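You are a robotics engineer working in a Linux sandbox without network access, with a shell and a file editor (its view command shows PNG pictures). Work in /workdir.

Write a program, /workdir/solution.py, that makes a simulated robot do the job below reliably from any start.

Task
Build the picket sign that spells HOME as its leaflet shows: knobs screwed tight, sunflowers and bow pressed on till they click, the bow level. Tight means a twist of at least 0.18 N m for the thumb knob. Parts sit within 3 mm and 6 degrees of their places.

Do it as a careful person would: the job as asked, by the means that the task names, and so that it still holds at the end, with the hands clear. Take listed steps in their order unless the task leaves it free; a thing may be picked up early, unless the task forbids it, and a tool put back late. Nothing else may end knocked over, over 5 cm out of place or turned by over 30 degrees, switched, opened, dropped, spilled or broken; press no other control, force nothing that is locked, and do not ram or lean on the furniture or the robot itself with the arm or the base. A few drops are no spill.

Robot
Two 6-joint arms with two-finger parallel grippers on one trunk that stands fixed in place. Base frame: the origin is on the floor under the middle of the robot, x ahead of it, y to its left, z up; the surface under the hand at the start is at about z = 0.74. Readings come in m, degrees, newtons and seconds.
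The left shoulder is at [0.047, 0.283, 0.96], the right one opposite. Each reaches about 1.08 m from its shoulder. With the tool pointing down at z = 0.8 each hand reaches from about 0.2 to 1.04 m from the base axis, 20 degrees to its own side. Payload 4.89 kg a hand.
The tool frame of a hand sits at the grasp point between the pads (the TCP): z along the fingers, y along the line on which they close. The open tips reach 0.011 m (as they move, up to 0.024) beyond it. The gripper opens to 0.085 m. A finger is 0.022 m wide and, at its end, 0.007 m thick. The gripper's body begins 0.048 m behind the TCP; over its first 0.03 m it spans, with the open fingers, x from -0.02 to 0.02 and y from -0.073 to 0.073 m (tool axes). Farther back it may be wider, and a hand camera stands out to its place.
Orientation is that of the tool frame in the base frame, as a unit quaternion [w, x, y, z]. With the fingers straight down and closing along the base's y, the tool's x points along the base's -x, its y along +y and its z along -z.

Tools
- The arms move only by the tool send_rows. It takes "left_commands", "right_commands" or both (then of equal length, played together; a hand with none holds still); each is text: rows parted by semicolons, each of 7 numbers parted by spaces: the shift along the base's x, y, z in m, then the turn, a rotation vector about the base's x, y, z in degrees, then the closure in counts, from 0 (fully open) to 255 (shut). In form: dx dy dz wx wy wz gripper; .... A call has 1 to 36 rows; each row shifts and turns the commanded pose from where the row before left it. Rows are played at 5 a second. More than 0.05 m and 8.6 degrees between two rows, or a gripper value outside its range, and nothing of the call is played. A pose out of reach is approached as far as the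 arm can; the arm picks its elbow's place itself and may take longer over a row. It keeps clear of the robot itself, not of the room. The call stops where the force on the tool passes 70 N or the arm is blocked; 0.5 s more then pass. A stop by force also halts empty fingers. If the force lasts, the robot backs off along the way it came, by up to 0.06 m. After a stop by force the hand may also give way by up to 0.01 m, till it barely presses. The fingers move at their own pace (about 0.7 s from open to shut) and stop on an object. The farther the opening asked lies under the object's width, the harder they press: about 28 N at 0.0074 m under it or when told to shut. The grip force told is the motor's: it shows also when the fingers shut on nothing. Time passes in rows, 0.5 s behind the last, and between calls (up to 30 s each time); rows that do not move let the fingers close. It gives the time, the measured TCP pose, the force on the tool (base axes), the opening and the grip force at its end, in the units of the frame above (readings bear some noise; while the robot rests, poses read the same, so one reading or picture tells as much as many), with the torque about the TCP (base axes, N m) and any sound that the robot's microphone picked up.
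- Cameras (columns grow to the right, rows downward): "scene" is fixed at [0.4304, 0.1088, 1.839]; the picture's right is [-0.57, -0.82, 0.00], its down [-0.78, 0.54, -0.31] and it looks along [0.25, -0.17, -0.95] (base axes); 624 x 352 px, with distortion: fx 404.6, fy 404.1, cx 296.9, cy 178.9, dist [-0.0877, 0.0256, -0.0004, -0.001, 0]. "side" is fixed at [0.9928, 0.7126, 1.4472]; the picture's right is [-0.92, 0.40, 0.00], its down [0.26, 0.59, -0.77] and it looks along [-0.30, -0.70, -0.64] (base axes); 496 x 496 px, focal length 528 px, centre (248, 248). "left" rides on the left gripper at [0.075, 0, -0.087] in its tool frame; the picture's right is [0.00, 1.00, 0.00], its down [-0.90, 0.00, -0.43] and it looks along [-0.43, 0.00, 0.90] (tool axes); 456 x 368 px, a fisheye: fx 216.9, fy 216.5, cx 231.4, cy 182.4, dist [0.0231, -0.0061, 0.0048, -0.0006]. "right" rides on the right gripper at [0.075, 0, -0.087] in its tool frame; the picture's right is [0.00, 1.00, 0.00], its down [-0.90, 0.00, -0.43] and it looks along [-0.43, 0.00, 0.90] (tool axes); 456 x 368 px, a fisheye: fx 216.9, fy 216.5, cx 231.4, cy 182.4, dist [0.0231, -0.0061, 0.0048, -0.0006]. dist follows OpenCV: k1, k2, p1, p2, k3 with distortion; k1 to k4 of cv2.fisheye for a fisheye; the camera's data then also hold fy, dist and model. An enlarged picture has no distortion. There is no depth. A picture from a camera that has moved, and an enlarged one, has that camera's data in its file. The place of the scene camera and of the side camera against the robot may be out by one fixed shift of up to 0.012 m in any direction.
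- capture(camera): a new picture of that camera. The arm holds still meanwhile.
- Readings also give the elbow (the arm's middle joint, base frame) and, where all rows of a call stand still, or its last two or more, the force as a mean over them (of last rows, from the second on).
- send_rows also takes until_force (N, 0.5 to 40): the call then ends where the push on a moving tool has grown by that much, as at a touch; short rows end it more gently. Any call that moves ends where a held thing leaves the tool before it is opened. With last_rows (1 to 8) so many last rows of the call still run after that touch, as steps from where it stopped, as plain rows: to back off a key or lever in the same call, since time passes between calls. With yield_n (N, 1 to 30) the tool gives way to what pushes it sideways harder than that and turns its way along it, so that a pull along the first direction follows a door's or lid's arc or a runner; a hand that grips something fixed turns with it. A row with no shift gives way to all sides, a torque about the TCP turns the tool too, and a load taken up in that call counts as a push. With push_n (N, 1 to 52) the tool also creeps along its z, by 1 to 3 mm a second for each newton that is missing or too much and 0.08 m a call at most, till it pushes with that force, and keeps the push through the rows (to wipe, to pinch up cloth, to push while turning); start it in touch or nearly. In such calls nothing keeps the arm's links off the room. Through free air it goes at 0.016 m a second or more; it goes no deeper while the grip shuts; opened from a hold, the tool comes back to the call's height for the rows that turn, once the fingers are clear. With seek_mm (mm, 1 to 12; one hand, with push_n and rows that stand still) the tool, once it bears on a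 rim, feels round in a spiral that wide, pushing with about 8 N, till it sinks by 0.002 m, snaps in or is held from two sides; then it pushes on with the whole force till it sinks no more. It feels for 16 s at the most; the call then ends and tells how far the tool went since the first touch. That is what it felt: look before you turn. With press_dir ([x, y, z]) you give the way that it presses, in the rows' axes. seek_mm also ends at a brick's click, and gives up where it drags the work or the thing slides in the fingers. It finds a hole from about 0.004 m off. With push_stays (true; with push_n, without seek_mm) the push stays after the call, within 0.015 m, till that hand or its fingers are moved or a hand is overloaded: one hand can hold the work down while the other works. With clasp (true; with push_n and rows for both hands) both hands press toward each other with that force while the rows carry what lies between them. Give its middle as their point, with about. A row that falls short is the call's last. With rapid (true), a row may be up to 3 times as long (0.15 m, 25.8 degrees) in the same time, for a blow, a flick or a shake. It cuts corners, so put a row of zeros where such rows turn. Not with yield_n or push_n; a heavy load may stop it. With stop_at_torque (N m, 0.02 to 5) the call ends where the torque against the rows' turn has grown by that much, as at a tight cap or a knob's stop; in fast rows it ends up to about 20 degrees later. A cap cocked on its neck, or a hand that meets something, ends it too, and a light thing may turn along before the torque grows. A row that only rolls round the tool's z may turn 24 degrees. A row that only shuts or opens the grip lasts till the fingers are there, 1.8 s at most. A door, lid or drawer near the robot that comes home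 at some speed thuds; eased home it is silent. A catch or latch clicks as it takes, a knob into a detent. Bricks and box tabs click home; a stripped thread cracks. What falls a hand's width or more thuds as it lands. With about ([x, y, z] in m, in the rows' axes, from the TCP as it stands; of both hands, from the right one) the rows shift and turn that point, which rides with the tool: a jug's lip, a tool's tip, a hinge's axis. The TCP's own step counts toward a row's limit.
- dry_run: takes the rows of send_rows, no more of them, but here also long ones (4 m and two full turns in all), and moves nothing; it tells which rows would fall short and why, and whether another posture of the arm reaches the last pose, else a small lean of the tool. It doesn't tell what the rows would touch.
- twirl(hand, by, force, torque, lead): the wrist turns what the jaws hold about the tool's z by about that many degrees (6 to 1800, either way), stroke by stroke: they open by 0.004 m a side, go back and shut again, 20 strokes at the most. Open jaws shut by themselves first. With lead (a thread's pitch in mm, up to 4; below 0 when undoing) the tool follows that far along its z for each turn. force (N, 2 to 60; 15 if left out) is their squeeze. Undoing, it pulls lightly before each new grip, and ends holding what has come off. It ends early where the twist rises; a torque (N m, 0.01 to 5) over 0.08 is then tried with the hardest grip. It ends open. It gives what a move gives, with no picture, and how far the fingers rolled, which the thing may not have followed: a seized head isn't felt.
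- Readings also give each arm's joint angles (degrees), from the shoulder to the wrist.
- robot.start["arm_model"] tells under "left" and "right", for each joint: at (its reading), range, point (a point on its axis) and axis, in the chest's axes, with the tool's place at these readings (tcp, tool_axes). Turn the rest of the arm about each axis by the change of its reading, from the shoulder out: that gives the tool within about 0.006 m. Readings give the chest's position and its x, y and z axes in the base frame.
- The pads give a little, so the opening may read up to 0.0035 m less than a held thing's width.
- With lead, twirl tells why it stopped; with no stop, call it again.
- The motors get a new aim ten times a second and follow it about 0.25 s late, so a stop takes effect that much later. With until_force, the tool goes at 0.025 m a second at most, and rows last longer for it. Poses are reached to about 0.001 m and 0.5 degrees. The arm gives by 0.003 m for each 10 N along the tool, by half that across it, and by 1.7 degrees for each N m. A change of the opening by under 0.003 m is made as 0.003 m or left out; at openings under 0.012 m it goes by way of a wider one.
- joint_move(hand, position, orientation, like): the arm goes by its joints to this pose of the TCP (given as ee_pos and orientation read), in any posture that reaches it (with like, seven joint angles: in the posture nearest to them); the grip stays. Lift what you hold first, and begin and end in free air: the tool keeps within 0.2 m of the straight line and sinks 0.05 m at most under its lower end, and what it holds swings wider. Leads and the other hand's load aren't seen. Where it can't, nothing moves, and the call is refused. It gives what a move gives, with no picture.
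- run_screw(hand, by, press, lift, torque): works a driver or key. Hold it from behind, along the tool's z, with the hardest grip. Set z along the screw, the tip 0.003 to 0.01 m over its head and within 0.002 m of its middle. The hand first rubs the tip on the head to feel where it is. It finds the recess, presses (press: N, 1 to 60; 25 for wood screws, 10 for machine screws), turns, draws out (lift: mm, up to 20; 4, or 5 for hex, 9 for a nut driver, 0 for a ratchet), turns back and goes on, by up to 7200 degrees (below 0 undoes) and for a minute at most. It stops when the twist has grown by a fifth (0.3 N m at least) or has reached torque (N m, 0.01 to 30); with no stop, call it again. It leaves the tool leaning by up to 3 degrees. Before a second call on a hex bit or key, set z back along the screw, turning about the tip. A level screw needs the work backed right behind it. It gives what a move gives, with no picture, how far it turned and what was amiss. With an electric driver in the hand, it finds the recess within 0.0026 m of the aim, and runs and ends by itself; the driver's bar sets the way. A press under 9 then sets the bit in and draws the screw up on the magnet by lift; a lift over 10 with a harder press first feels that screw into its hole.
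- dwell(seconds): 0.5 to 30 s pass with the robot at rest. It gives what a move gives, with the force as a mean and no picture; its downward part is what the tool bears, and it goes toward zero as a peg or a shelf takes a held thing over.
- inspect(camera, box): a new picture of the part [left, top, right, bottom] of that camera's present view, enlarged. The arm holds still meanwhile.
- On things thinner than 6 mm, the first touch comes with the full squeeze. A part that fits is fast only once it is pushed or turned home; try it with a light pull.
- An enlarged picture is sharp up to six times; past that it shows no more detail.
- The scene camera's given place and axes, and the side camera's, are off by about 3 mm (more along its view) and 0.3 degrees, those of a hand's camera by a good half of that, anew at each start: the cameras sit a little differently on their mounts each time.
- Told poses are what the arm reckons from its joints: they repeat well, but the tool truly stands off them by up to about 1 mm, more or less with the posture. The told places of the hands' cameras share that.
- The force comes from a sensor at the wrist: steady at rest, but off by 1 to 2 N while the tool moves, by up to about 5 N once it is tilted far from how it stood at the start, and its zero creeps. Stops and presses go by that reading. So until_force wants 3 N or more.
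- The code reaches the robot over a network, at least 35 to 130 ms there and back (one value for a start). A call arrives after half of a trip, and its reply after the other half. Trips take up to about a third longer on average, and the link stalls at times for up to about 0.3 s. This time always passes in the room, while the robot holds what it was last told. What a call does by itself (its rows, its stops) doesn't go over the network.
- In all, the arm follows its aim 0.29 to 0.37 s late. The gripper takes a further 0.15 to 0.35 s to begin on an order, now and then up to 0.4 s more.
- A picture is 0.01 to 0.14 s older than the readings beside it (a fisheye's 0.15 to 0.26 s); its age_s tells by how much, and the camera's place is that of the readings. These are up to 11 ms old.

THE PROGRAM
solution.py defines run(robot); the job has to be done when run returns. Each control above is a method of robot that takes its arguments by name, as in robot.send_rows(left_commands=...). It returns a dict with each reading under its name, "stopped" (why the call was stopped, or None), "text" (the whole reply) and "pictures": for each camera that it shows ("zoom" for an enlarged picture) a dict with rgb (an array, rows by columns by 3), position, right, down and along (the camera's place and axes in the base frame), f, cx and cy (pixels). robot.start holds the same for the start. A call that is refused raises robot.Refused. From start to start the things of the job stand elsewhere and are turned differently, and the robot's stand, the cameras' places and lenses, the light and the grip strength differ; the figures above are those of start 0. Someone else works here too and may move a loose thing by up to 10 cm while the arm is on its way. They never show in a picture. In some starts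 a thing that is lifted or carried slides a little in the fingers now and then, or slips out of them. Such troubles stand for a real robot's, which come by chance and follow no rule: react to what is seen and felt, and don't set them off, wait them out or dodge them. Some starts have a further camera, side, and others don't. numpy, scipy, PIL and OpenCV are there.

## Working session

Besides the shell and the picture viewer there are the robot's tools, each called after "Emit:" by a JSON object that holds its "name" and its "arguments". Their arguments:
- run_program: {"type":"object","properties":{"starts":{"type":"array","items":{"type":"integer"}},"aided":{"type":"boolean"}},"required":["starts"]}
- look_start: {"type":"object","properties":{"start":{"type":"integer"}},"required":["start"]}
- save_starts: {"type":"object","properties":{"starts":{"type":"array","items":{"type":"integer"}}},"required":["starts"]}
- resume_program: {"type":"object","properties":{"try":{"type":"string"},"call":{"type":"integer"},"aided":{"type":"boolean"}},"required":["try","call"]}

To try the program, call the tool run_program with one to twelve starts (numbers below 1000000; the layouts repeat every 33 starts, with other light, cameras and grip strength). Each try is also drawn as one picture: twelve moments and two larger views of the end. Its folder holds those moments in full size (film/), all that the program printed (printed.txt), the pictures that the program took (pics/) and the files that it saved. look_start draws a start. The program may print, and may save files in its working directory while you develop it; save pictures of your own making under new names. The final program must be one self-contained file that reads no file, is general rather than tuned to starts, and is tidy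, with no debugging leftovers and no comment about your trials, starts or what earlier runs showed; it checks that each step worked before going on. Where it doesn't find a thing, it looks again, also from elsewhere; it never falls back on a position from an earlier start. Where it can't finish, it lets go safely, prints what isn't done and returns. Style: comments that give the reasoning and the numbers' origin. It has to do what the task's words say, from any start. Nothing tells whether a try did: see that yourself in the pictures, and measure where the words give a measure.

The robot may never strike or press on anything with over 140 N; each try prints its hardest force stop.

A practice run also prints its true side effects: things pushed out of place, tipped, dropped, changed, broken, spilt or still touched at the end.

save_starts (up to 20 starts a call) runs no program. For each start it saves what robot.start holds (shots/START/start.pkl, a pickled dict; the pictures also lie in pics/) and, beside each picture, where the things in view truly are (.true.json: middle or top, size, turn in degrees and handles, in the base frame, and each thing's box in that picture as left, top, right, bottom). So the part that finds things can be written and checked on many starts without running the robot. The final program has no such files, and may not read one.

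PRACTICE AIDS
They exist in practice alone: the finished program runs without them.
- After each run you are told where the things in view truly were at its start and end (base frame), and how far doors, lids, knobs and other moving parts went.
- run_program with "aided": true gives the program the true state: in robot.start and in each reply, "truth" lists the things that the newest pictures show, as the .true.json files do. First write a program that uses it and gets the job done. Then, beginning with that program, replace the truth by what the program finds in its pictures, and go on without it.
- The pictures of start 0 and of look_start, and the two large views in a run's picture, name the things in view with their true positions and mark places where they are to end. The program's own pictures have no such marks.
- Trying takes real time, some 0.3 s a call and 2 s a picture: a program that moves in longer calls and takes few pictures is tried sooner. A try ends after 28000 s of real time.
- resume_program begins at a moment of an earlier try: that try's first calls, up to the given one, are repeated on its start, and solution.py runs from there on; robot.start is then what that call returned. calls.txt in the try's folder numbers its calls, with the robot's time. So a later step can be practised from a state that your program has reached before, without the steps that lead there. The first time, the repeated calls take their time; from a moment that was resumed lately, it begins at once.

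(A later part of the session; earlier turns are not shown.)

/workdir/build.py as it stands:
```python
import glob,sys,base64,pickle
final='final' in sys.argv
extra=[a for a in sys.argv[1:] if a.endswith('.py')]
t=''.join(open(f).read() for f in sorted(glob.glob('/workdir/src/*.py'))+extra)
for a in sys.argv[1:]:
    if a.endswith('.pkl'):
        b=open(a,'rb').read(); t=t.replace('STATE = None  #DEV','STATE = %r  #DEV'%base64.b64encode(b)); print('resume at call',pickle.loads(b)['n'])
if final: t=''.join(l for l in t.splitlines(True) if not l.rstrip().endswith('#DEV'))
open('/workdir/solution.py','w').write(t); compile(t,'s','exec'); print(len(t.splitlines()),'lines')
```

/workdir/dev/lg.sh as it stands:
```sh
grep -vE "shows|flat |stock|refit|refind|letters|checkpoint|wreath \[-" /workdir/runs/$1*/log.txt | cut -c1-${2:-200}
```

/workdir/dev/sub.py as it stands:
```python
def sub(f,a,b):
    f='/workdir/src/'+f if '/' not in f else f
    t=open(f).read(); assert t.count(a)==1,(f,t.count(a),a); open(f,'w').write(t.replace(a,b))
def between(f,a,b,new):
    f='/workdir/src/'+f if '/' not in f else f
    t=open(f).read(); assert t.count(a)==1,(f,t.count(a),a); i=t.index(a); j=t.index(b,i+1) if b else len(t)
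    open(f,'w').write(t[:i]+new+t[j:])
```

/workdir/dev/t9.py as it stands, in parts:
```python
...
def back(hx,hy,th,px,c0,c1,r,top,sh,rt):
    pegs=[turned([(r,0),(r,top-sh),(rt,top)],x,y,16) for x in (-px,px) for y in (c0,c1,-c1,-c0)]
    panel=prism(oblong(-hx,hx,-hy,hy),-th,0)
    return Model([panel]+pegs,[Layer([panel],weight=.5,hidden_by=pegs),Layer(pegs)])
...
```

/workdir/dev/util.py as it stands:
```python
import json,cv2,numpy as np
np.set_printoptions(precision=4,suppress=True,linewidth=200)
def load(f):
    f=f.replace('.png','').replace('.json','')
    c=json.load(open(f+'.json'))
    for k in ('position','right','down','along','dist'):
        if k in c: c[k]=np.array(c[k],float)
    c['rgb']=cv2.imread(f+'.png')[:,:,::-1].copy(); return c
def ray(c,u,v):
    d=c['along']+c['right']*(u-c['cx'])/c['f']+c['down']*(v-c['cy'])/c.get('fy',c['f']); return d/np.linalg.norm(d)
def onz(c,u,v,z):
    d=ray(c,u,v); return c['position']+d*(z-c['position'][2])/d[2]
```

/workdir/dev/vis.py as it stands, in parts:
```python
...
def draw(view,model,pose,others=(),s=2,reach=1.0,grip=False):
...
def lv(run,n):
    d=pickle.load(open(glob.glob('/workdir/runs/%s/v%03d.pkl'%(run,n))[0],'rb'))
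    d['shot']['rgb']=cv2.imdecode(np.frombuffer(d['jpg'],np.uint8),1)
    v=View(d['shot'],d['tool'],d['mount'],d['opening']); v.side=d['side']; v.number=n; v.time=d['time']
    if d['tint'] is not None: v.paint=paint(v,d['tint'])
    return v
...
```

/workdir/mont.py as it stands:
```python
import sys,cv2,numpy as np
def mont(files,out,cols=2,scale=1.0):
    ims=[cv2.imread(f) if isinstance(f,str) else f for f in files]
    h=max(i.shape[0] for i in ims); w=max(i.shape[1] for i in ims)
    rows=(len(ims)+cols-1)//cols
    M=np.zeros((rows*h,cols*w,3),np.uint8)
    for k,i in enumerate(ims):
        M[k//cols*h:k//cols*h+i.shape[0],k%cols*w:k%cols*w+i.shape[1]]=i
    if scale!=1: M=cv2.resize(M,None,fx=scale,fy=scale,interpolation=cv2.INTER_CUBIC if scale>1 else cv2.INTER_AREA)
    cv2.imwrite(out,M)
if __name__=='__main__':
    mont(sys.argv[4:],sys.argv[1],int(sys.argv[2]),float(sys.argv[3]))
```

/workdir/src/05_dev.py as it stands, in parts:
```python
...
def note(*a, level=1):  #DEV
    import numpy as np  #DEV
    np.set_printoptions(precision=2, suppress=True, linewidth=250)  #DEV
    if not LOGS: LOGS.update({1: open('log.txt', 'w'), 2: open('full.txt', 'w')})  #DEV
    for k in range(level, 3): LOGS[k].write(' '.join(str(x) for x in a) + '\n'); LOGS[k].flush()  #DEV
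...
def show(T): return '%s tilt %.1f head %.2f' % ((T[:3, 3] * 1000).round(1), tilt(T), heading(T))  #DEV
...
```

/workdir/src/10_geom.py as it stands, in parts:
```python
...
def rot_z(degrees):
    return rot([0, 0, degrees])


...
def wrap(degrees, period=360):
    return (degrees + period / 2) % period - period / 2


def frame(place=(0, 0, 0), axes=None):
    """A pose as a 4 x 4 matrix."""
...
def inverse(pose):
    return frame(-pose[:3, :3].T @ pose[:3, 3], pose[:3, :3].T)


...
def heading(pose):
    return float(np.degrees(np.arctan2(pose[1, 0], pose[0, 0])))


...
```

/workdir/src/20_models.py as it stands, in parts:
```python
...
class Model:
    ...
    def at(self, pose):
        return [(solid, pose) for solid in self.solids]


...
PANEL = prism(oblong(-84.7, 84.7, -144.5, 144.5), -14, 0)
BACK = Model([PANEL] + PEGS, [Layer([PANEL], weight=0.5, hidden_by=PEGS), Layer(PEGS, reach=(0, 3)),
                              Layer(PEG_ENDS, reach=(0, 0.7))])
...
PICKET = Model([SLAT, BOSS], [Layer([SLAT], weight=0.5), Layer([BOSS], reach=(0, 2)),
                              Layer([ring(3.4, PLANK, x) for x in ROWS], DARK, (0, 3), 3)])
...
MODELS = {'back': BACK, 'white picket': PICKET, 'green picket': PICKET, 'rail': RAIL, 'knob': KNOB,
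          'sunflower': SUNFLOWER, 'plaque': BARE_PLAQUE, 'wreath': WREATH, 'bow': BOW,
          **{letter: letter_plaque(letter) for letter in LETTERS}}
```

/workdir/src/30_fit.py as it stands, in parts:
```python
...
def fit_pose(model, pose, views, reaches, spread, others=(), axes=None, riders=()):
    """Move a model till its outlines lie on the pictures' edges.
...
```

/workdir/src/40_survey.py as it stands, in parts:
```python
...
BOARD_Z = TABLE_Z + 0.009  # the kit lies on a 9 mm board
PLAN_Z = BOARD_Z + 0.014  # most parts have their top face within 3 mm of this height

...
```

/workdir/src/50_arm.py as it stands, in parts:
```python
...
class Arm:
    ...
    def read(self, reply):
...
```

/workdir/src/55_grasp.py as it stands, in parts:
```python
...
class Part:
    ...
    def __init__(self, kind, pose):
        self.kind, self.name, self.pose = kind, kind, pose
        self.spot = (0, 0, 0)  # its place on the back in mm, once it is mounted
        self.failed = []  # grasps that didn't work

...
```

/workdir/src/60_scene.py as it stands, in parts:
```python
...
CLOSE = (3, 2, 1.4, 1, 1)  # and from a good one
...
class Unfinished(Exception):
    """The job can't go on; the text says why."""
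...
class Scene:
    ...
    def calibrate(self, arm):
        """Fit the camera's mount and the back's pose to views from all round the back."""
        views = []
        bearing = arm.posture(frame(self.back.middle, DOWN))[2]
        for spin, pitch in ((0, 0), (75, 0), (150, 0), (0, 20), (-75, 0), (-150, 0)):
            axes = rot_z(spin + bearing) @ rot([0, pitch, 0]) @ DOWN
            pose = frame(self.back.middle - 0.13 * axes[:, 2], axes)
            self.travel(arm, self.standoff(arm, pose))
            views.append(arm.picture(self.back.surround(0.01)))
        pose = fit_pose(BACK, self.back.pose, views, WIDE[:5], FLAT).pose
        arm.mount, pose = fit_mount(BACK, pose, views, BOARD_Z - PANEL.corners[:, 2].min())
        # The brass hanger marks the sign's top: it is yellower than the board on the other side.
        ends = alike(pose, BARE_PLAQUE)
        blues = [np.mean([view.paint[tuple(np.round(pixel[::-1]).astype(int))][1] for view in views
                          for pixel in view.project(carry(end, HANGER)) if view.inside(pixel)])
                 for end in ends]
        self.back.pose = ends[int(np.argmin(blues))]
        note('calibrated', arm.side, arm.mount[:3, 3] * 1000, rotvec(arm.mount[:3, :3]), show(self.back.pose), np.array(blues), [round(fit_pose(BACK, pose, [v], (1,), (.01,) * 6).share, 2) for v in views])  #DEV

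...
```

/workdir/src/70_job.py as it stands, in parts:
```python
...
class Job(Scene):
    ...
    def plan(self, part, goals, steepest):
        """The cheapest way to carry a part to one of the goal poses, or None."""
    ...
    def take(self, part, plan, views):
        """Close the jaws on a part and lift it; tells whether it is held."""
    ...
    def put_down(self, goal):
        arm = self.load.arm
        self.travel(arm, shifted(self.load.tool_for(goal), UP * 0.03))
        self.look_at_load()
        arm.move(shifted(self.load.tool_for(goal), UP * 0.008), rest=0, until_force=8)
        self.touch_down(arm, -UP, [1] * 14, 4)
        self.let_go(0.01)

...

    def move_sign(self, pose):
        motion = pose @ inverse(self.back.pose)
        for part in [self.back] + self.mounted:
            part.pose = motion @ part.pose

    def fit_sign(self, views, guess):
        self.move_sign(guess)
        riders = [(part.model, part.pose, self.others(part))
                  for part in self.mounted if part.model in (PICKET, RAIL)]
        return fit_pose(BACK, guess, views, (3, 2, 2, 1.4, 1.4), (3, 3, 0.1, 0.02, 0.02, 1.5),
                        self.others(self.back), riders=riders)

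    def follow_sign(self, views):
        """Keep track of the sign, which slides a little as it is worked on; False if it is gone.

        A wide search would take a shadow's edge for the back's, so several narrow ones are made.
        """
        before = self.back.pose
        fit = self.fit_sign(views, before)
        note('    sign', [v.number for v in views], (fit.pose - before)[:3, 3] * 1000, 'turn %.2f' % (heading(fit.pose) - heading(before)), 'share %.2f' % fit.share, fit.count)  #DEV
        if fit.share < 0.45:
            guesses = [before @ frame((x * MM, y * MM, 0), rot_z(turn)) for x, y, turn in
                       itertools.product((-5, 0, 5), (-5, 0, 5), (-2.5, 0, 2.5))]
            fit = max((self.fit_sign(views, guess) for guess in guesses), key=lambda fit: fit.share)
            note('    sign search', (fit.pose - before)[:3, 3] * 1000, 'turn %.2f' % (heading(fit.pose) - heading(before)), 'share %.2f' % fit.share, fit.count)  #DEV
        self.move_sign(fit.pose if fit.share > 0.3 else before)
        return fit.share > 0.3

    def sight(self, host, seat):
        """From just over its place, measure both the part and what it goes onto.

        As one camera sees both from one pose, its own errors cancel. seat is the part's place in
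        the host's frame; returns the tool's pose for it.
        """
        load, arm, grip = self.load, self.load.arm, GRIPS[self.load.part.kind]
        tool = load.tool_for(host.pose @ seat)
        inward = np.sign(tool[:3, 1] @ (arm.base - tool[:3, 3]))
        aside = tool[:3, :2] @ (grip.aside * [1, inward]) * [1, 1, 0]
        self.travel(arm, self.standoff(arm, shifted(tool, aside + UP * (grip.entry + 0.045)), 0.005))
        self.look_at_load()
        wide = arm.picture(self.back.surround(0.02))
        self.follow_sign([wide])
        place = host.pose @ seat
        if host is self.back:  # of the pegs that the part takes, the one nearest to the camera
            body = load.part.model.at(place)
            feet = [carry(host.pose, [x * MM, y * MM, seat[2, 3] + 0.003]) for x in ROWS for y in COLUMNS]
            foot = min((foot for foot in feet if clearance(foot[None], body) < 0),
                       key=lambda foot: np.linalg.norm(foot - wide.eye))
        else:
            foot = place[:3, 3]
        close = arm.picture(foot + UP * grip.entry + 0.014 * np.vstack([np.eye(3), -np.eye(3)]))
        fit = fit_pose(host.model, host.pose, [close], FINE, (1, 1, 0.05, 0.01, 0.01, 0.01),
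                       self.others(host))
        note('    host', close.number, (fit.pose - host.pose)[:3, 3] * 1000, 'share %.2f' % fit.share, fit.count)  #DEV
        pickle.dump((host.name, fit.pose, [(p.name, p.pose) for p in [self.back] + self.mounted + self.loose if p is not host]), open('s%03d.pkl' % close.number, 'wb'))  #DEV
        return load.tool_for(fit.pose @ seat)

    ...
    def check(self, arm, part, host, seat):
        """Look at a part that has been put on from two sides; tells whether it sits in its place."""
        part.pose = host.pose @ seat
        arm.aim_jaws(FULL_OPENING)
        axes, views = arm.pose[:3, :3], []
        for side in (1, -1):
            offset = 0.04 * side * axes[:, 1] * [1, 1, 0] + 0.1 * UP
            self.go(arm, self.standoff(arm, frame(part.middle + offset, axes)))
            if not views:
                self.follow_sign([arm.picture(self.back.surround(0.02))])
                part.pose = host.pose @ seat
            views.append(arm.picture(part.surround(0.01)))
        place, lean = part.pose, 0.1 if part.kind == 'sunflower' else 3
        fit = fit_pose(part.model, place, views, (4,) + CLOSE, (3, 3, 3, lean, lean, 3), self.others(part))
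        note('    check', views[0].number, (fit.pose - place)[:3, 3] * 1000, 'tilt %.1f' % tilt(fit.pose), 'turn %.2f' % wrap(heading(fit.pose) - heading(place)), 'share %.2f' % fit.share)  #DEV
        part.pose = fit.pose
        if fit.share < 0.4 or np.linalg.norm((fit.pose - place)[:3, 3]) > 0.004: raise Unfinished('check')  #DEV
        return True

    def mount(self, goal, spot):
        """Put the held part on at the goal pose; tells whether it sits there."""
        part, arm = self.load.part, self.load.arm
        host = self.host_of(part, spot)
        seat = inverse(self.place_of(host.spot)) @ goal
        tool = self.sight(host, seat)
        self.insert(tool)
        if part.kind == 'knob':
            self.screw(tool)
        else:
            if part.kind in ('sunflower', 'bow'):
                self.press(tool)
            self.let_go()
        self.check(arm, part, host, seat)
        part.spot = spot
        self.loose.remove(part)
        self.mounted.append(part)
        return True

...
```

Emit:
{"name": "run_program", "arguments": {"starts": [10,0,2]}}

```text
start 10: the program crashed; ended at 308 s after 188 calls; force stops 0; side effects: none; picture: runs/013_start10/film.png
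truly, at the start (base frame, m): sign back middle [0.7, -0.015, 0.769], turned -90.0 degrees; white picket middle [0.646, 0.37, 0.765], turned -90.0 degrees; green picket middle [0.646, 0.285, 0.765], turned -90.0 degrees; white picket middle [0.646, -0.315, 0.765], turned -90.0 degrees; green picket middle [0.672, -0.395, 0.763], turned 88.0 degrees; cross rail middle [0.547, -0.015, 0.761], turned -90.0 degrees; cross rail middle [0.85, -0.015, 0.761], turned -90.0 degrees; letter h plaque middle [0.82, 0.285, 0.757], turned -90.0 degrees; wreath plaque middle [0.802, 0.369, 0.765], turned 99.0 degrees; letter m plaque middle [0.951, -0.299, 0.748], turned -129.0 degrees; letter e plaque middle [0.849, -0.283, 0.757], turned 89.0 degrees; thumb knob middle [0.549, 0.154, 0.758], turned -103.0 degrees; sunflower button middle [0.69, 0.195, 0.759], turned -90.0 degrees; thumb knob middle [0.625, 0.195, 0.758], turned -90.0 degrees; sunflower button middle [0.755, 0.195, 0.759], turned -90.0 degrees; thumb knob middle [0.577, -0.255, 0.758], turned -17.0 degrees
truly, at the end (base frame, m): sign back middle [0.7, -0.015, 0.769], turned -90.0 degrees; white picket middle [0.699, 0.083, 0.771], turned -90.0 degrees; green picket middle [0.699, 0.018, 0.771], turned -90.0 degrees; white picket middle [0.699, -0.047, 0.771], turned -90.0 degrees; green picket middle [0.698, -0.094, 0.785], turned -90.0 degrees; cross rail middle [0.547, -0.015, 0.761], turned -90.0 degrees; cross rail middle [0.85, -0.015, 0.761], turned -90.0 degrees; letter h plaque middle [0.82, 0.285, 0.757], turned -90.0 degrees; wreath plaque middle [0.802, 0.369, 0.765], turned 99.0 degrees; letter m plaque middle [0.951, -0.299, 0.748], turned -129.0 degrees; letter e plaque middle [0.849, -0.283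, 0.757], turned 89.0 degrees; thumb knob middle [0.549, 0.154, 0.758], turned -103.0 degrees; sunflower button middle [0.69, 0.195, 0.759], turned -90.0 degrees; thumb knob middle [0.625, 0.195, 0.758], turned -90.0 degrees; sunflower button middle [0.755, 0.195, 0.759], turned -90.0 degrees; thumb knob middle [0.577, -0.255, 0.758], turned -17.0 degrees
lution.py:1546: RuntimeWarning: overflow encountered in matmul
  part.pose = motion @ part.pose
solution.py:98: RuntimeWarning: invalid value encountered in matmul
  return np.asarray(points, float) @ pose[:3, :3].T + pose[:3, 3]
solution.py:471: RuntimeWarning: invalid value encountered in matmul
  parts = [edge_equations(view, shape, motion @ start, reach, hiding)
solution.py:98: RuntimeWarning: invalid value encountered in add
  return np.asarray(points, float) @ pose[:3, :3].T + pose[:3, 3]
Traceback (most recent call last):
  File "solution.py", line 1731, in run
    job.build()
    ~~~~~~~~~^^
  File "solution.py", line 1720, in build
    self.do_step(name, spot)
    ~~~~~~~~~~~~^^^^^^^^^^^^
  File "solution.py", line 1705, in do_step
    elif self.mount(plan.goal, spot):
         ~~~~~~~~~~^^^^^^^^^^^^^^^^^
  File "solution.py", line 1669, in mount
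    self.check(arm, part, host, seat)
    ~~~~~~~~~~^^^^^^^^^^^^^^^^^^^^^^^
  File "solution.py", line 1646, in check
    self.follow_sign([arm.picture(self.back.surround(0.02))])
    ~~~~~~~~~~~~~~~~^^^^^^^^^^^^^^^^^^^^^^^^^^^^^^^^^^^^^^^^^
  File "solution.py", line 1566, in follow_sign
    fit = max((self.fit_sign(views, guess) for guess in guesses), key=lambda fit: fit.share)
  File "solution.py", line 1566, in <genexpr>
    fit = max((self.fit_sign(views, guess) for guess in guesses), key=lambda fit: fit.share)
               ~~~~~~~~~~~~~^^^^^^^^^^^^^^
  File "solution.py", line 1552, in fit_sign
    return fit_pose(BACK, guess, views, (3, 2, 2, 1.4, 1.4), (3, 3, 0.1, 0.02, 0.02, 1.5),
  File "solution.py", line 471, in fit_pose
    parts = [edge_equations(view, shape, motion @ start, reach, hiding)
             ~~~~~~~~~~~~~~^^^^^^^^^^^^^^^^^^^^^^^^^^^^^^^^^^^^^^^^^^^^
  File "solution.py", line 434, in edge_equations
    points, normals = contour(view, layer, pose, others)
                      ~~~~~~~^^^^^^^^^^^^^^^^^^^^^^^^^^^
  File "solution.py", line 367, in contour
    on, normal = along_loop(view, world[hull[:, 0]], 4)
                 ~~~~~~~~~~^^^^^^^^^^^^^^^^^^^^^^^^^^^^
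  File "solution.py", line 351, in along_loop
    count = int(np.clip(ends[-1] / spacing, 12, 160))
ValueError: cannot convert float NaN to integer

start 0: the program crashed; ended at 275 s after 177 calls; force stops 0; side effects: sign picket3 is still touched; picture: runs/013_start0/film.png
truly, at the start (base frame, m): sign back middle [0.7, -0.015, 0.769], turned -90.0 degrees; white picket middle [0.646, 0.37, 0.765], turned -90.0 degrees; green picket middle [0.646, 0.285, 0.765], turned -90.0 degrees; white picket middle [0.646, -0.315, 0.765], turned -90.0 degrees; green picket middle [0.646, -0.4, 0.765], turned -90.0 degrees; cross rail middle [0.547, -0.015, 0.761], turned -90.0 degrees; cross rail middle [0.85, -0.015, 0.761], turned -90.0 degrees; letter h plaque middle [0.877, 0.279, 0.757], turned 34.0 degrees; wreath plaque middle [0.82, 0.37, 0.765], turned -90.0 degrees; letter m plaque middle [0.843, -0.289, 0.757], turned -79.0 degrees; letter e plaque middle [0.901, -0.382, 0.753], turned -111.0 degrees; thumb knob middle [0.546, 0.159, 0.758], turned -160.0 degrees; sunflower button middle [0.69, 0.195, 0.759], turned -90.0 degrees; thumb knob middle [0.613, 0.221, 0.758], turned -156.0 degrees; sunflower button middle [0.755, 0.195, 0.759], turned -90.0 degrees; thumb knob middle [0.538, -0.21, 0.758], turned -124.0 degrees
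truly, at the end (base frame, m): sign back middle [0.7, -0.015, 0.769], turned -90.0 degrees; white picket middle [0.699, 0.085, 0.771], turned -90.0 degrees; green picket middle [0.699, 0.017, 0.771], turned -90.0 degrees; white picket middle [0.698, -0.048, 0.771], turned -90.0 degrees; green picket middle [0.697, -0.167, 0.841], turned -90.0 degrees; cross rail middle [0.547, -0.015, 0.761], turned -90.0 degrees; cross rail middle [0.85, -0.015, 0.761], turned -90.0 degrees; letter h plaque middle [0.877, 0.279, 0.757], turned 33.0 degrees; wreath plaque middle [0.82, 0.37, 0.765], turned -90.0 degrees; letter m plaque middle [0.843, -0.289, 0.757], turned -79.0 degrees; letter e plaque middle [0.901, -0.382, 0.753], turned -111.0 degrees; thumb knob middle [0.546, 0.159, 0.758], turned -160.0 degrees; sunflower button middle [0.69, 0.195, 0.759], turned -90.0 degrees; thumb knob middle [0.613, 0.221, 0.758], turned -156.0 degrees; sunflower button middle [0.755, 0.195, 0.759], turned -90.0 degrees; thumb knob middle [0.538, -0.21, 0.758], turned -124.0 degrees
Traceback (most recent call last):
  File "solution.py", line 1731, in run
    job.build()
    ~~~~~~~~~^^
  File "solution.py", line 1720, in build
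    self.do_step(name, spot)
    ~~~~~~~~~~~~^^^^^^^^^^^^
  File "solution.py", line 1705, in do_step
    elif self.mount(plan.goal, spot):
         ~~~~~~~~~~^^^^^^^^^^^^^^^^^
  File "solution.py", line 1661, in mount
    tool = self.sight(host, seat)
  File "solution.py", line 1589, in sight
    foot = min((foot for foot in feet if clearance(foot[None], body) < 0),
ValueError: min() iterable argument is empty

start 2: the program crashed; ended at 112 s after 57 calls; force stops 0; side effects: none; picture: runs/013_start2/film.png
truly, at the start (base frame, m): sign back middle [0.75, -0.065, 0.769], turned -90.0 degrees; white picket middle [0.696, 0.32, 0.765], turned -90.0 degrees; green picket middle [0.696, 0.235, 0.765], turned -90.0 degrees; white picket middle [0.696, -0.365, 0.765], turned -90.0 degrees; green picket middle [0.7, -0.499, 0.759], turned 71.0 degrees; cross rail middle [0.597, -0.065, 0.761], turned -90.0 degrees; cross rail middle [0.9, -0.065, 0.761], turned -90.0 degrees; letter h plaque middle [0.908, 0.228, 0.757], turned -88.0 degrees; wreath plaque middle [0.87, 0.32, 0.765], turned -90.0 degrees; letter m plaque middle [0.933, -0.271, 0.755], turned 177.0 degrees; letter e plaque middle [0.967, -0.376, 0.748], turned 178.0 degrees; thumb knob middle [0.607, 0.126, 0.758], turned -102.0 degrees; sunflower button middle [0.74, 0.145, 0.759], turned -90.0 degrees; thumb knob middle [0.574, 0.173, 0.758], turned -88.0 degrees; sunflower button middle [0.658, 0.141, 0.759], turned 83.0 degrees; thumb knob middle [0.597, -0.26, 0.758], turned -67.0 degrees
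truly, at the end (base frame, m): sign back middle [0.75, -0.065, 0.769], turned -90.0 degrees; white picket middle [0.696, 0.333, 0.765], turned -89.0 degrees; green picket middle [0.697, 0.235, 0.765], turned -90.0 degrees; white picket middle [0.696, -0.365, 0.765], turned -90.0 degrees; green picket middle [0.7, -0.499, 0.759], turned 71.0 degrees; cross rail middle [0.597, -0.065, 0.761], turned -90.0 degrees; cross rail middle [0.9, -0.065, 0.761], turned -90.0 degrees; letter h plaque middle [0.908, 0.228, 0.757], turned -88.0 degrees; wreath plaque middle [0.87, 0.32, 0.765], turned -90.0 degrees; letter m plaque middle [0.933, -0.271, 0.755], turned 177.0 degrees; letter e plaque middle [0.967, -0.376, 0.748], turned 178.0 degrees; thumb knob middle [0.607, 0.126, 0.758], turned -102.0 degrees; sunflower button middle [0.74, 0.145, 0.759], turned -90.0 degrees; thumb knob middle [0.574, 0.173, 0.758], turned -88.0 degrees; sunflower button middle [0.658, 0.141, 0.759], turned 83.0 degrees; thumb knob middle [0.597, -0.26, 0.758], turned -67.0 degrees
Traceback (most recent call last):
  File "solution.py", line 1731, in run
    job.build()
    ~~~~~~~~~^^
  File "solution.py", line 1720, in build
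    self.do_step(name, spot)
    ~~~~~~~~~~~~^^^^^^^^^^^^
  File "solution.py", line 1701, in do_step
    if not self.take(part, plan, views):
           ~~~~~~~~~^^^^^^^^^^^^^^^^^^^
  File "solution.py", line 1501, in take
    self.mind_load(arm, arm.slide(0.03 * UP, 0.015))
    ~~~~~~~~~~~~~~^^^^^^^^^^^^^^^^^^^^^^^^^^^^^^^^^^
  File "solution.py", line 1176, in mind_load
    raise Dropped
<run_path>.Dropped
```

```bash
cd /workdir; dev/lg.sh 013_start10 200 | grep -vE "located|plan|gripped" ; dev/lg.sh 013_start0 200 | grep -E "sign|host|down|check"; tail -12 runs/013_start2/full.txt | cut -c1-400; ls -l --time-style=full-iso runs/013*/v000.pkl runs/013*/log.txt
```

```text
calibrated right [ 73.42  -1.79 -86.12] [-20.07 -20.03  88.36] [687.1 -14.4 763. ] tilt 0.0 head 0.18 [-0.1   0.02] [0.47, 0.47, 0.58, 0.64, 0.53, 0.65]
calibrated left [ 76.4   -0.92 -86.75] [-19.89 -20.02  88.32] [687.2 -15.  763. ] tilt 0.0 head 0.09 [-0.09 -0.01] [0.46, 0.5, 0.66, 0.59, 0.53, 0.59]
STEP 0 white picket (0, 99.0, 0) t 86.8
    in hand 23 shift [0.17 0.1  0.02] turn [-0.07  0.14 -0.17] share 0.93 w 0.0521
    in hand 24 shift [-0.04  0.01  0.  ] turn [-0.    0.02  0.01] share 0.88 w 0.0521
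    sign [25] [0.11 0.19 0.04] turn -0.12 share 0.54 161
    host 26 [-0.13 -0.35  0.  ] share 0.85 98
    down: height 0.4 off [ 0.25 -0.36] force [0.  0.4 0.2] True
    sign [27] [-0.06 -0.15 -0.02] turn -0.01 share 0.43 202
    sign search [-0.07 -0.15 -0.02] turn 0.00 share 0.43 202
    check 28 [ 0.47 -0.47  0.36] tilt 0.7 turn -0.18 share 0.87
STEP 1 green picket (0, 33.0, 0) t 136.4
    in hand 35 shift [-0.01  0.07 -0.28] turn [-0.01 -0.12 -0.07] share 0.87 w 0.0521
    in hand 36 shift [-0.09  0.   -0.12] turn [0.03 0.06 0.03] share 0.81 w 0.0521
    sign [37] [-0.04  0.19  0.01] turn -0.08 share 0.52 130
    host 38 [-0.03 -0.52  0.  ] share 0.55 99
    down: height 0.3 off [0.31 0.22] force [-0.8  0.   0.6] True
    sign [39] [-0.05 -0.22  0.1 ] turn 0.06 share 0.73 373
    check 40 [-0.04 -0.23  0.25] tilt 0.2 turn 0.22 share 0.72
STEP 2 white picket (0, -33.0, 0) t 185.1
    in hand 47 shift [ 0.09 -0.07 -0.07] turn [-0.03  0.07  0.01] share 0.94 w 0.0521
    in hand 48 shift [0.01 0.08 0.04] turn [-0.   -0.08 -0.01] share 0.89 w 0.0521
    sign [49] [0.11 0.52 0.01] turn 0.11 share 0.78 237
    host 50 [ 0.18 -0.01  0.  ] share 0.63 99
    down: height 0.3 off [-0.08 -0.25] force [ 0.4 -0.1  1.9] True
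    sign [51] [ 0.27 -0.01  0.19] turn 0.05 share 0.68 428
    check 52 [ 1.37 -0.66  0.89] tilt 1.3 turn 0.20 share 0.66
STEP 3 green picket (0, -99.0, 0) t 239.8
    in hand 59 shift [ 0.27 -0.13  0.01] turn [-0.07  0.06  0.04] share 0.92 w 0.0521
    in hand 60 shift [ 0.1  -0.03 -0.07] turn [0.02 0.01 0.  ] share 0.89 w 0.0521
    sign [61] [-1.26  1.1  -0.1 ] turn -0.86 share 0.46 363
    host 62 [-0.24  0.   -0.  ] share 0.01 102
    down: height 26.3 off [-0.29  0.34] force [0.8 0.3 1.9] True
    seek: height 26.0 off [2.51 0.04] force [ 0.49 -0.17  8.38] {'the right tool went since the first touch': [0.0028, -0.0003, -0.0001]}
    sign [63] [ 1.04 -1.57 -0.05] turn 1.40 share 0.14 389
    sign [25] [ 0.41 -0.04  0.02] turn -0.03 share 0.56 165
    host 26 [-0.18 -0.31  0.  ] share 0.79 99
    down: height 0.2 off [0.16 0.8 ] force [ 0.7 -0.4  0.1] True
    sign [27] [-0.2  -0.32 -0.05] turn 0.04 share 0.42 197
    sign search [-0.24 -0.24 -0.06] turn -0.01 share 0.45 195
    check 28 [0.3  0.93 0.67] tilt 0.9 turn 0.16 share 0.85
    sign [37] [-0.02  0.07  0.04] turn -0.11 share 0.60 129
    host 38 [-0.05 -0.52  0.  ] share 0.62 99
    down: height 0.2 off [-0.06 -0.05] force [ 0.7 -0.2  0.1] True
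    sign [39] [-0.43 -0.01 -0.04] turn 0.08 share 0.75 367
    check 40 [ 0.31 -0.4   0.26] tilt 0.8 turn 0.09 share 0.80
    sign [49] [-0.59  0.66  0.01] turn -0.23 share 0.70 246
    host 50 [0.22 0.3  0.  ] share 0.67 98
    down: height 0.8 off [-0.34 -0.21] force [-0.4 -0.7  0.1] True
    sign [51] [0.1  0.04 0.27] turn 0.27 share 0.64 423
    check 52 [-0.91 -0.34  2.72] tilt 0.5 turn -0.26 share 0.74
    sign [61] [-0.23 -1.23  0.12] turn -0.04 share 0.40 325
    sign search [-4.89  1.16 -0.  ] turn -0.14 share 0.26 25
    l 104.6 [684.7 319.9 780. ] f [ 0.3 -0.2  0.2] tq [ 0.03  0.06 -0.01] w 0.0684 
    l 105.8 [684.8 319.7 781.1] f [ 0.6 -0.3  0. ] tq [ 0.04  0.09 -0.02] w 0.0684 
    view 22
      shows 22 covered 0.96 share 0.92
    refit [684.5 319.8 757.9] tilt 0.2 head -0.08
    l 107.1 [684.8 319.7 781. ] f [ 0.5 -0.1 -0.2] tq [ 0.01  0.08 -0.01] w 0.0684 
    l 109.4 [684.8 319.7 781.2] f [ 0.5 -0.1  0. ] tq [-0.01  0.04 -0.01] w 0.0519 
    gripped 0.0519 hold [ 0.3 -0.  23.3] tilt 179.8 head 179.96
    view 23
    in hand 23 shift [ 0.07 -0.15  0.09] turn [-0.01  0.01 -0.02] share 0.88 w 0.0519
    l 110.7 [684.6 319.6 810.8] f [ 0.2  0.1 -0.5] tq [-0.01  0.03 -0.03] w 0.0389 {'stopped': 'stopped in row 2 (left hand): the held thing left the tool; the commanded pose is now the measured one', 'stopped in row 2 (left hand)': 'the held thing left the tool; the commanded pose is now the measured one'}
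    l 112.2 [684.5 319.5 810.9] f [ 0.2 -0.2 -0.6] tq [ 0.02  0.   -0.02] w 0.0 
-rw-r--r-- 1 agent agent   5644 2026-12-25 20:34:16.320671783 +0000 runs/013_start0/log.txt
-rw-r--r-- 1 agent agent 268232 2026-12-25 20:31:42.415947878 +0000 runs/013_start0/v000.pkl
-rw-r--r-- 1 agent agent   5906 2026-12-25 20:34:53.168673337 +0000 runs/013_start10/log.txt
-rw-r--r-- 1 agent agent 283368 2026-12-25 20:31:42.670561870 +0000 runs/013_start10/v000.pkl
-rw-r--r-- 1 agent agent   1835 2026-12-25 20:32:36.368667567 +0000 runs/013_start2/log.txt
-rw-r--r-- 1 agent agent 265987 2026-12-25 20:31:42.849230778 +0000 runs/013_start2/v000.pkl
```

```bash
cd /workdir && cat > dev/t11.py <<'EOF'
exec(open('/workdir/dev/vis.py').read())
RUN='013_start10'
name,pose,others=pickle.load(open('runs/%s/s062.pkl'%RUN,'rb'))
oth=[b for n,p in others for b in MODELS[n].at(p)]
true=frame([.6871,-.0148,.763],rot_z(.1))
v=lv(RUN,61); im=draw(v,BACK,true,oth,s=2,reach=1.4,grip=True)
v2=lv(RUN,52); v3=lv(RUN,53)
pk=true@frame([0,-.033,0])
mont([im,draw(lv(RUN,62),BACK,true,oth,s=2,reach=1),draw(v2,PICKET,pk,BACK.at(true),s=2),draw(v3,PICKET,pk,BACK.at(true),s=2)],'m.png',2,.8)
EOF
python3 dev/t11.py
```

```text
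(no output)
```

View /workdir/m.png

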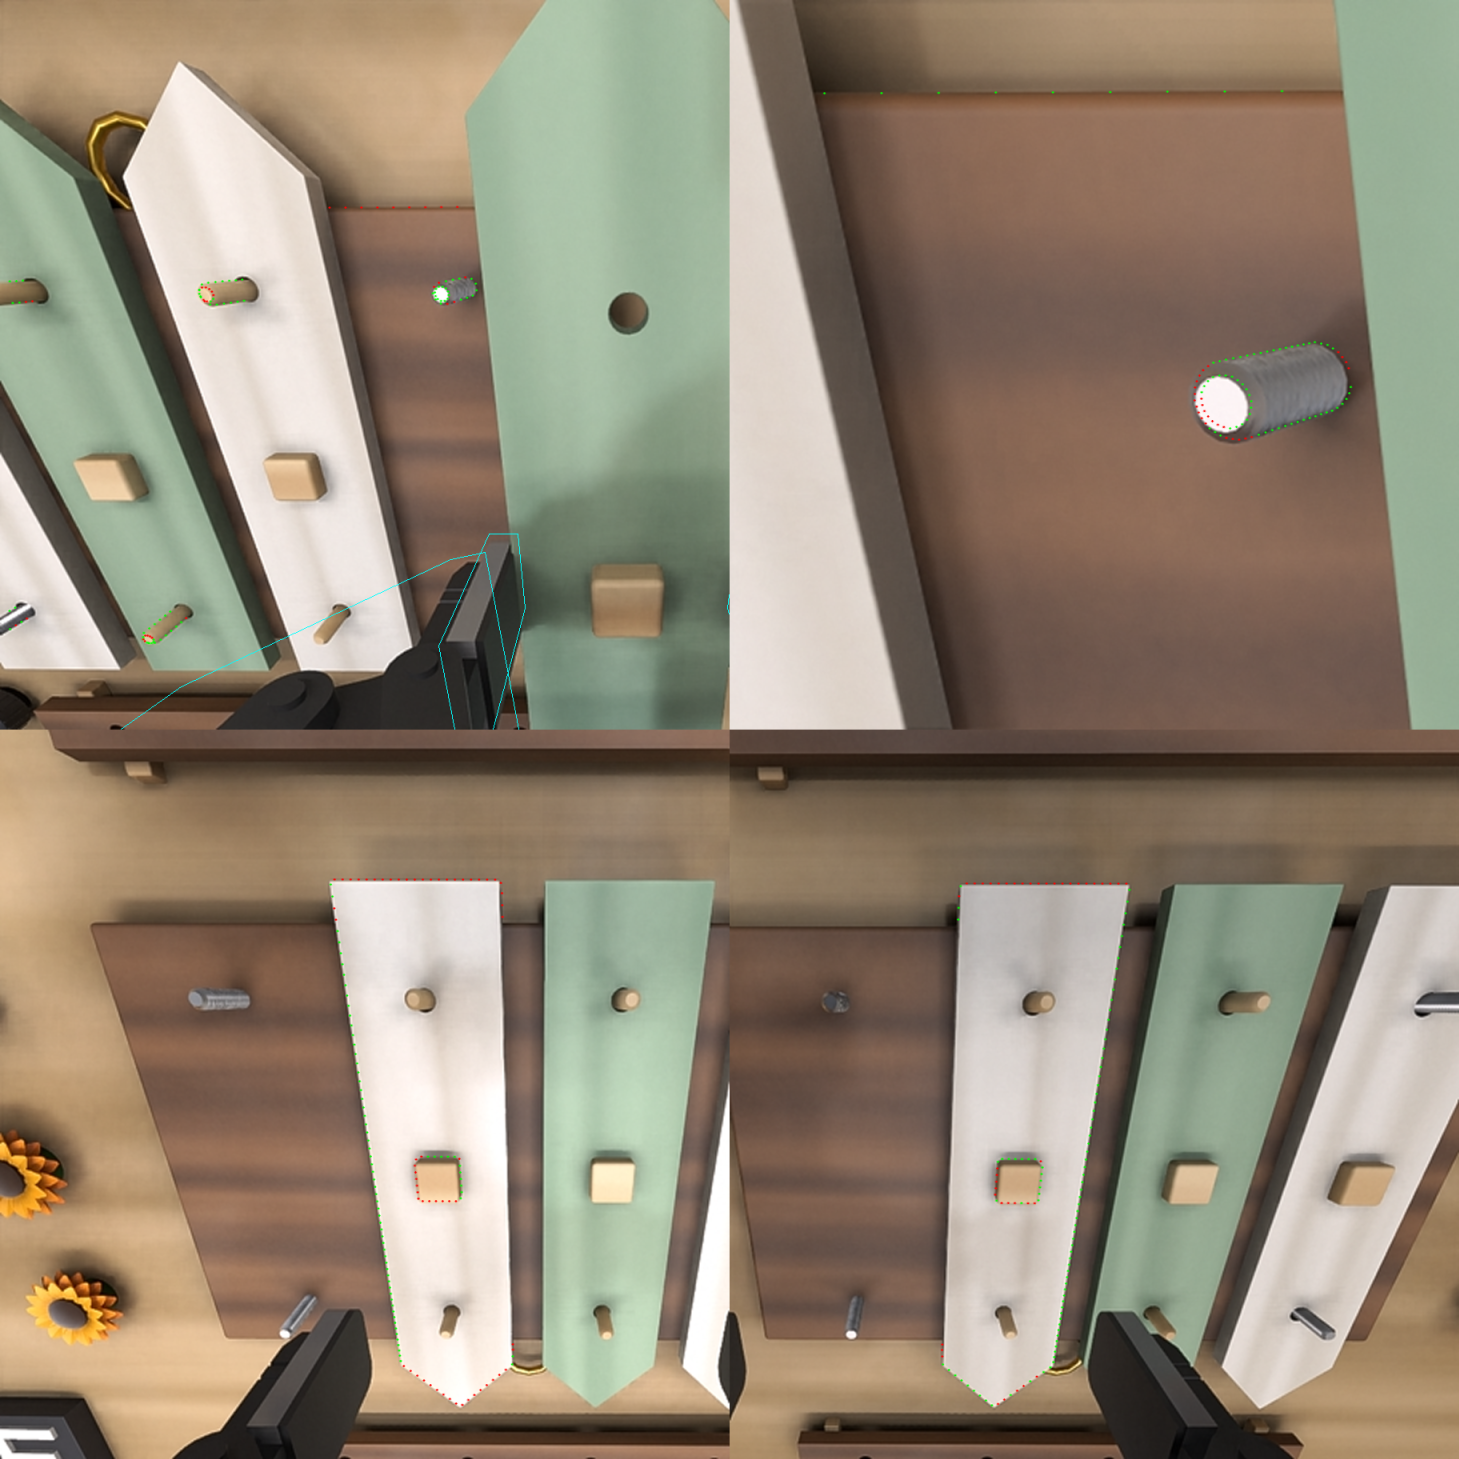

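```bash
cd /workdir && python3 - <<'EOF'
exec(open('dev/sub.py').read())
between('70_job.py','    def move_sign(','    def fit_sign(','''    def move_sign(self, pose):
        self.back.pose = frame(np.r_[pose[:2, 3], FACE_Z], rot_z(heading(pose)))
        for part in self.mounted:
            part.pose = self.back.pose @ part.seat

''')
sub('40_survey.py','''PLAN_Z = BOARD_Z + 0.014  # most parts have their top face within 3 mm of this height''','''FACE_Z = BOARD_Z + 0.014  # the back's face; most parts have their top within 3 mm of this height''')
t=open('src/40_survey.py').read().replace('PLAN_Z','FACE_Z'); open('src/40_survey.py','w').write(t)
sub('60_scene.py',"BOARD_Z - PANEL.corners[:, 2].min())","FACE_Z)")
sub('55_grasp.py','''        self.spot = (0, 0, 0)  # its place on the back in mm, once it is mounted
''','''        self.spot, self.seat = (0, 0, 0), None  # once mounted: its place (mm) and pose on the back
''')
sub('70_job.py','''        if fit.share < 0.45:
            guesses''','''        if fit.share < 0.35:
            guesses''')
between('70_job.py','        place, lean = part.pose','    def mount(','''        place = part.pose
        fit = fit_pose(part.model, place, views, CLOSE, (2, 2, 0.05, 0.01, 0.01, 2), self.others(part))
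        free = fit_pose(part.model, fit.pose, views, (4,) + CLOSE, (3, 3, 3, 0.01, 0.01, 2), self.others(part))
        note('    check', views[0].number, (fit.pose - place)[:3, 3] * 1000, 'turn %.2f' % wrap(heading(fit.pose) - heading(place)), 'share %.2f' % fit.share, 'free', (free.pose - place)[:3, 3] * 1000, 'share %.2f' % free.share)  #DEV
        part.pose, part.seat = fit.pose, inverse(self.back.pose) @ fit.pose
        if fit.share < 0.3 or np.linalg.norm((fit.pose - place)[:3, 3]) > 0.004: raise Unfinished('check')  #DEV
        return True

''')
sub('70_job.py','''            if not self.take(part, plan, views):
                continue
            if not direct:
                self.put_down(plan.goal)
            elif self.mount(plan.goal, spot):
                return
''','''            try:
                if not self.take(part, plan, views):
                    continue
                if not direct:
                    self.put_down(plan.goal)
                elif self.mount(plan.goal, spot):
                    return
            except Dropped:
                note('    DROPPED at', show(self.load.pose), plan.arm.reply['time_s'])  #DEV
                part.pose, self.load = self.load.pose, None
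                part.pose[2, 3] = BOARD_Z
''')
sub('70_job.py','''        note('    host', close''','''        if fit.share < 0.25: note('HOST UNSEEN'); raise Unfinished('host')  #DEV
        note('    host', close''')
EOF
python3 build.py
```

```text
1742 lines
```

Emit:
{"name": "run_program", "arguments": {"starts": [10,0,2,3]}}

```text
start 10: the program ran to its end; ended at 370 s after 234 calls; force stops 0; side effects: none; picture: runs/014_start10/film.png
truly, at the start (base frame, m): sign back middle [0.7, -0.015, 0.769], turned -90.0 degrees; white picket middle [0.646, 0.37, 0.765], turned -90.0 degrees; green picket middle [0.646, 0.285, 0.765], turned -90.0 degrees; white picket middle [0.646, -0.315, 0.765], turned -90.0 degrees; green picket middle [0.672, -0.395, 0.763], turned 88.0 degrees; cross rail middle [0.547, -0.015, 0.761], turned -90.0 degrees; cross rail middle [0.85, -0.015, 0.761], turned -90.0 degrees; letter h plaque middle [0.82, 0.285, 0.757], turned -90.0 degrees; wreath plaque middle [0.802, 0.369, 0.765], turned 99.0 degrees; letter m plaque middle [0.951, -0.299, 0.748], turned -129.0 degrees; letter e plaque middle [0.849, -0.283, 0.757], turned 89.0 degrees; thumb knob middle [0.549, 0.154, 0.758], turned -103.0 degrees; sunflower button middle [0.69, 0.195, 0.759], turned -90.0 degrees; thumb knob middle [0.625, 0.195, 0.758], turned -90.0 degrees; sunflower button middle [0.755, 0.195, 0.759], turned -90.0 degrees; thumb knob middle [0.577, -0.255, 0.758], turned -17.0 degrees
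truly, at the end (base frame, m): sign back middle [0.7, -0.015, 0.769], turned -90.0 degrees; white picket middle [0.699, 0.084, 0.771], turned -90.0 degrees; green picket middle [0.699, 0.018, 0.771], turned -90.0 degrees; white picket middle [0.699, -0.047, 0.771], turned -90.0 degrees; green picket middle [0.698, -0.114, 0.771], turned -90.0 degrees; cross rail middle [0.547, -0.015, 0.761], turned -90.0 degrees; cross rail middle [0.855, -0.015, 0.761], turned -91.0 degrees; letter h plaque middle [0.82, 0.285, 0.757], turned -90.0 degrees; wreath plaque middle [0.802, 0.369, 0.765], turned 99.0 degrees; letter m plaque middle [0.951, -0.299, 0.748], turned -129.0 degrees; letter e plaque middle [0.849, -0.283, 0.757], turned 89.0 degrees; thumb knob middle [0.549, 0.154, 0.758], turned -103.0 degrees; sunflower button middle [0.69, 0.195, 0.759], turned -90.0 degrees; thumb knob middle [0.625, 0.195, 0.758], turned -90.0 degrees; sunflower button middle [0.755, 0.195, 0.759], turned -90.0 degrees; thumb knob middle [0.577, -0.255, 0.758], turned -17.0 degrees
Not finished: the right arm met something on its way

start 0: the program ran to its end; ended at 1779 s after 827 calls; force stops 0; side effects: none; picture: runs/014_start0/film.png
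truly, at the start (base frame, m): sign back middle [0.7, -0.015, 0.769], turned -90.0 degrees; white picket middle [0.646, 0.37, 0.765], turned -90.0 degrees; green picket middle [0.646, 0.285, 0.765], turned -90.0 degrees; white picket middle [0.646, -0.315, 0.765], turned -90.0 degrees; green picket middle [0.646, -0.4, 0.765], turned -90.0 degrees; cross rail middle [0.547, -0.015, 0.761], turned -90.0 degrees; cross rail middle [0.85, -0.015, 0.761], turned -90.0 degrees; letter h plaque middle [0.877, 0.279, 0.757], turned 34.0 degrees; wreath plaque middle [0.82, 0.37, 0.765], turned -90.0 degrees; letter m plaque middle [0.843, -0.289, 0.757], turned -79.0 degrees; letter e plaque middle [0.901, -0.382, 0.753], turned -111.0 degrees; thumb knob middle [0.546, 0.159, 0.758], turned -160.0 degrees; sunflower button middle [0.69, 0.195, 0.759], turned -90.0 degrees; thumb knob middle [0.613, 0.221, 0.758], turned -156.0 degrees; sunflower button middle [0.755, 0.195, 0.759], turned -90.0 degrees; thumb knob middle [0.538, -0.21, 0.758], turned -124.0 degrees
truly, at the end (base frame, m): sign back middle [0.7, -0.014, 0.769], turned -91.0 degrees; white picket middle [0.7, 0.085, 0.771], turned -91.0 degrees; green picket middle [0.699, 0.019, 0.771], turned -91.0 degrees; white picket middle [0.698, -0.047, 0.771], turned -91.0 degrees; green picket middle [0.698, -0.113, 0.771], turned -91.0 degrees; cross rail middle [0.625, -0.013, 0.776], turned -91.0 degrees; cross rail middle [0.749, -0.014, 0.776], turned -91.0 degrees; letter h plaque middle [0.689, 0.085, 0.78], turned 89.0 degrees; wreath plaque middle [0.688, 0.019, 0.788], turned -91.0 degrees; letter m plaque middle [0.687, -0.047, 0.78], turned -91.0 degrees; letter e plaque middle [0.686, -0.113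, 0.78], turned -91.0 degrees; thumb knob middle [0.626, 0.086, 0.79], turned 173.0 degrees; sunflower button middle [0.625, 0.02, 0.792], turned -91.0 degrees; thumb knob middle [0.75, 0.085, 0.79], turned -178.0 degrees; sunflower button middle [0.749, 0.019, 0.792], turned -91.0 degrees; thumb knob middle [0.623, -0.112, 0.79], turned -143.0 degrees

start 2: the program ran to its end; ended at 1893 s after 894 calls; force stops 0; side effects: none; picture: runs/014_start2/film.png
truly, at the start (base frame, m): sign back middle [0.75, -0.065, 0.769], turned -90.0 degrees; white picket middle [0.696, 0.32, 0.765], turned -90.0 degrees; green picket middle [0.696, 0.235, 0.765], turned -90.0 degrees; white picket middle [0.696, -0.365, 0.765], turned -90.0 degrees; green picket middle [0.7, -0.499, 0.759], turned 71.0 degrees; cross rail middle [0.597, -0.065, 0.761], turned -90.0 degrees; cross rail middle [0.9, -0.065, 0.761], turned -90.0 degrees; letter h plaque middle [0.908, 0.228, 0.757], turned -88.0 degrees; wreath plaque middle [0.87, 0.32, 0.765], turned -90.0 degrees; letter m plaque middle [0.933, -0.271, 0.755], turned 177.0 degrees; letter e plaque middle [0.967, -0.376, 0.748], turned 178.0 degrees; thumb knob middle [0.607, 0.126, 0.758], turned -102.0 degrees; sunflower button middle [0.74, 0.145, 0.759], turned -90.0 degrees; thumb knob middle [0.574, 0.173, 0.758], turned -88.0 degrees; sunflower button middle [0.658, 0.141, 0.759], turned 83.0 degrees; thumb knob middle [0.597, -0.26, 0.758], turned -67.0 degrees
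truly, at the end (base frame, m): sign back middle [0.744, -0.067, 0.769], turned -90.0 degrees; white picket middle [0.742, 0.033, 0.771], turned -90.0 degrees; green picket middle [0.742, -0.034, 0.771], turned -90.0 degrees; white picket middle [0.742, -0.1, 0.771], turned -90.0 degrees; green picket middle [0.743, -0.165, 0.771], turned -90.0 degrees; cross rail middle [0.668, -0.067, 0.776], turned -90.0 degrees; cross rail middle [0.792, -0.067, 0.776], turned -90.0 degrees; letter h plaque middle [0.73, 0.032, 0.78], turned -90.0 degrees; wreath plaque middle [0.731, -0.034, 0.788], turned -90.0 degrees; letter m plaque middle [0.731, -0.1, 0.78], turned -89.0 degrees; letter e plaque middle [0.731, -0.166, 0.78], turned -89.0 degrees; thumb knob middle [0.792, 0.033, 0.79], turned -125.0 degrees; sunflower button middle [0.792, -0.033, 0.792], turned -89.0 degrees; thumb knob middle [0.668, 0.032, 0.79], turned -107.0 degrees; sunflower button middle [0.668, -0.034, 0.792], turned 81.0 degrees; thumb knob middle [0.669, -0.166, 0.79], turned -86.0 degrees

start 3: the program ran to its end; ended at 1783 s after 856 calls; force stops 0; side effects: none; picture: runs/014_start3/film.png
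truly, at the start (base frame, m): sign back middle [0.7, -0.015, 0.769], turned -90.0 degrees; white picket middle [0.646, 0.37, 0.765], turned -90.0 degrees; green picket middle [0.646, 0.285, 0.765], turned -90.0 degrees; white picket middle [0.647, -0.315, 0.765], turned -90.0 degrees; green picket middle [0.769, -0.443, 0.757], turned -59.0 degrees; cross rail middle [0.547, -0.015, 0.761], turned -90.0 degrees; cross rail middle [0.85, -0.015, 0.761], turned -90.0 degrees; letter h plaque middle [0.82, 0.285, 0.757], turned -90.0 degrees; wreath plaque middle [0.799, 0.382, 0.765], turned 13.0 degrees; letter m plaque middle [0.957, -0.291, 0.748], turned -67.0 degrees; letter e plaque middle [0.841, -0.29, 0.757], turned -126.0 degrees; thumb knob middle [0.626, 0.164, 0.758], turned 75.0 degrees; sunflower button middle [0.69, 0.195, 0.759], turned -90.0 degrees; thumb knob middle [0.516, 0.213, 0.758], turned 157.0 degrees; sunflower button middle [0.747, 0.219, 0.759], turned -38.0 degrees; thumb knob middle [0.528, -0.217, 0.758], turned -104.0 degrees
truly, at the end (base frame, m): sign back middle [0.7, -0.013, 0.769], turned -90.0 degrees; white picket middle [0.7, 0.087, 0.771], turned -90.0 degrees; green picket middle [0.699, 0.02, 0.771], turned -90.0 degrees; white picket middle [0.698, -0.046, 0.771], turned -90.0 degrees; green picket middle [0.698, -0.112, 0.771], turned -90.0 degrees; cross rail middle [0.626, -0.013, 0.776], turned -90.0 degrees; cross rail middle [0.749, -0.013, 0.776], turned -90.0 degrees; letter h plaque middle [0.688, 0.086, 0.78], turned -90.0 degrees; wreath plaque middle [0.688, 0.019, 0.788], turned -90.0 degrees; letter m plaque middle [0.687, -0.045, 0.78], turned -90.0 degrees; letter e plaque middle [0.687, -0.112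, 0.78], turned -90.0 degrees; thumb knob middle [0.75, 0.085, 0.79], turned 51.0 degrees; sunflower button middle [0.749, 0.019, 0.792], turned -90.0 degrees; thumb knob middle [0.626, 0.086, 0.79], turned 134.0 degrees; sunflower button middle [0.625, 0.02, 0.792], turned -29.0 degrees; thumb knob middle [0.748, -0.113, 0.79], turned -129.0 degrees
```

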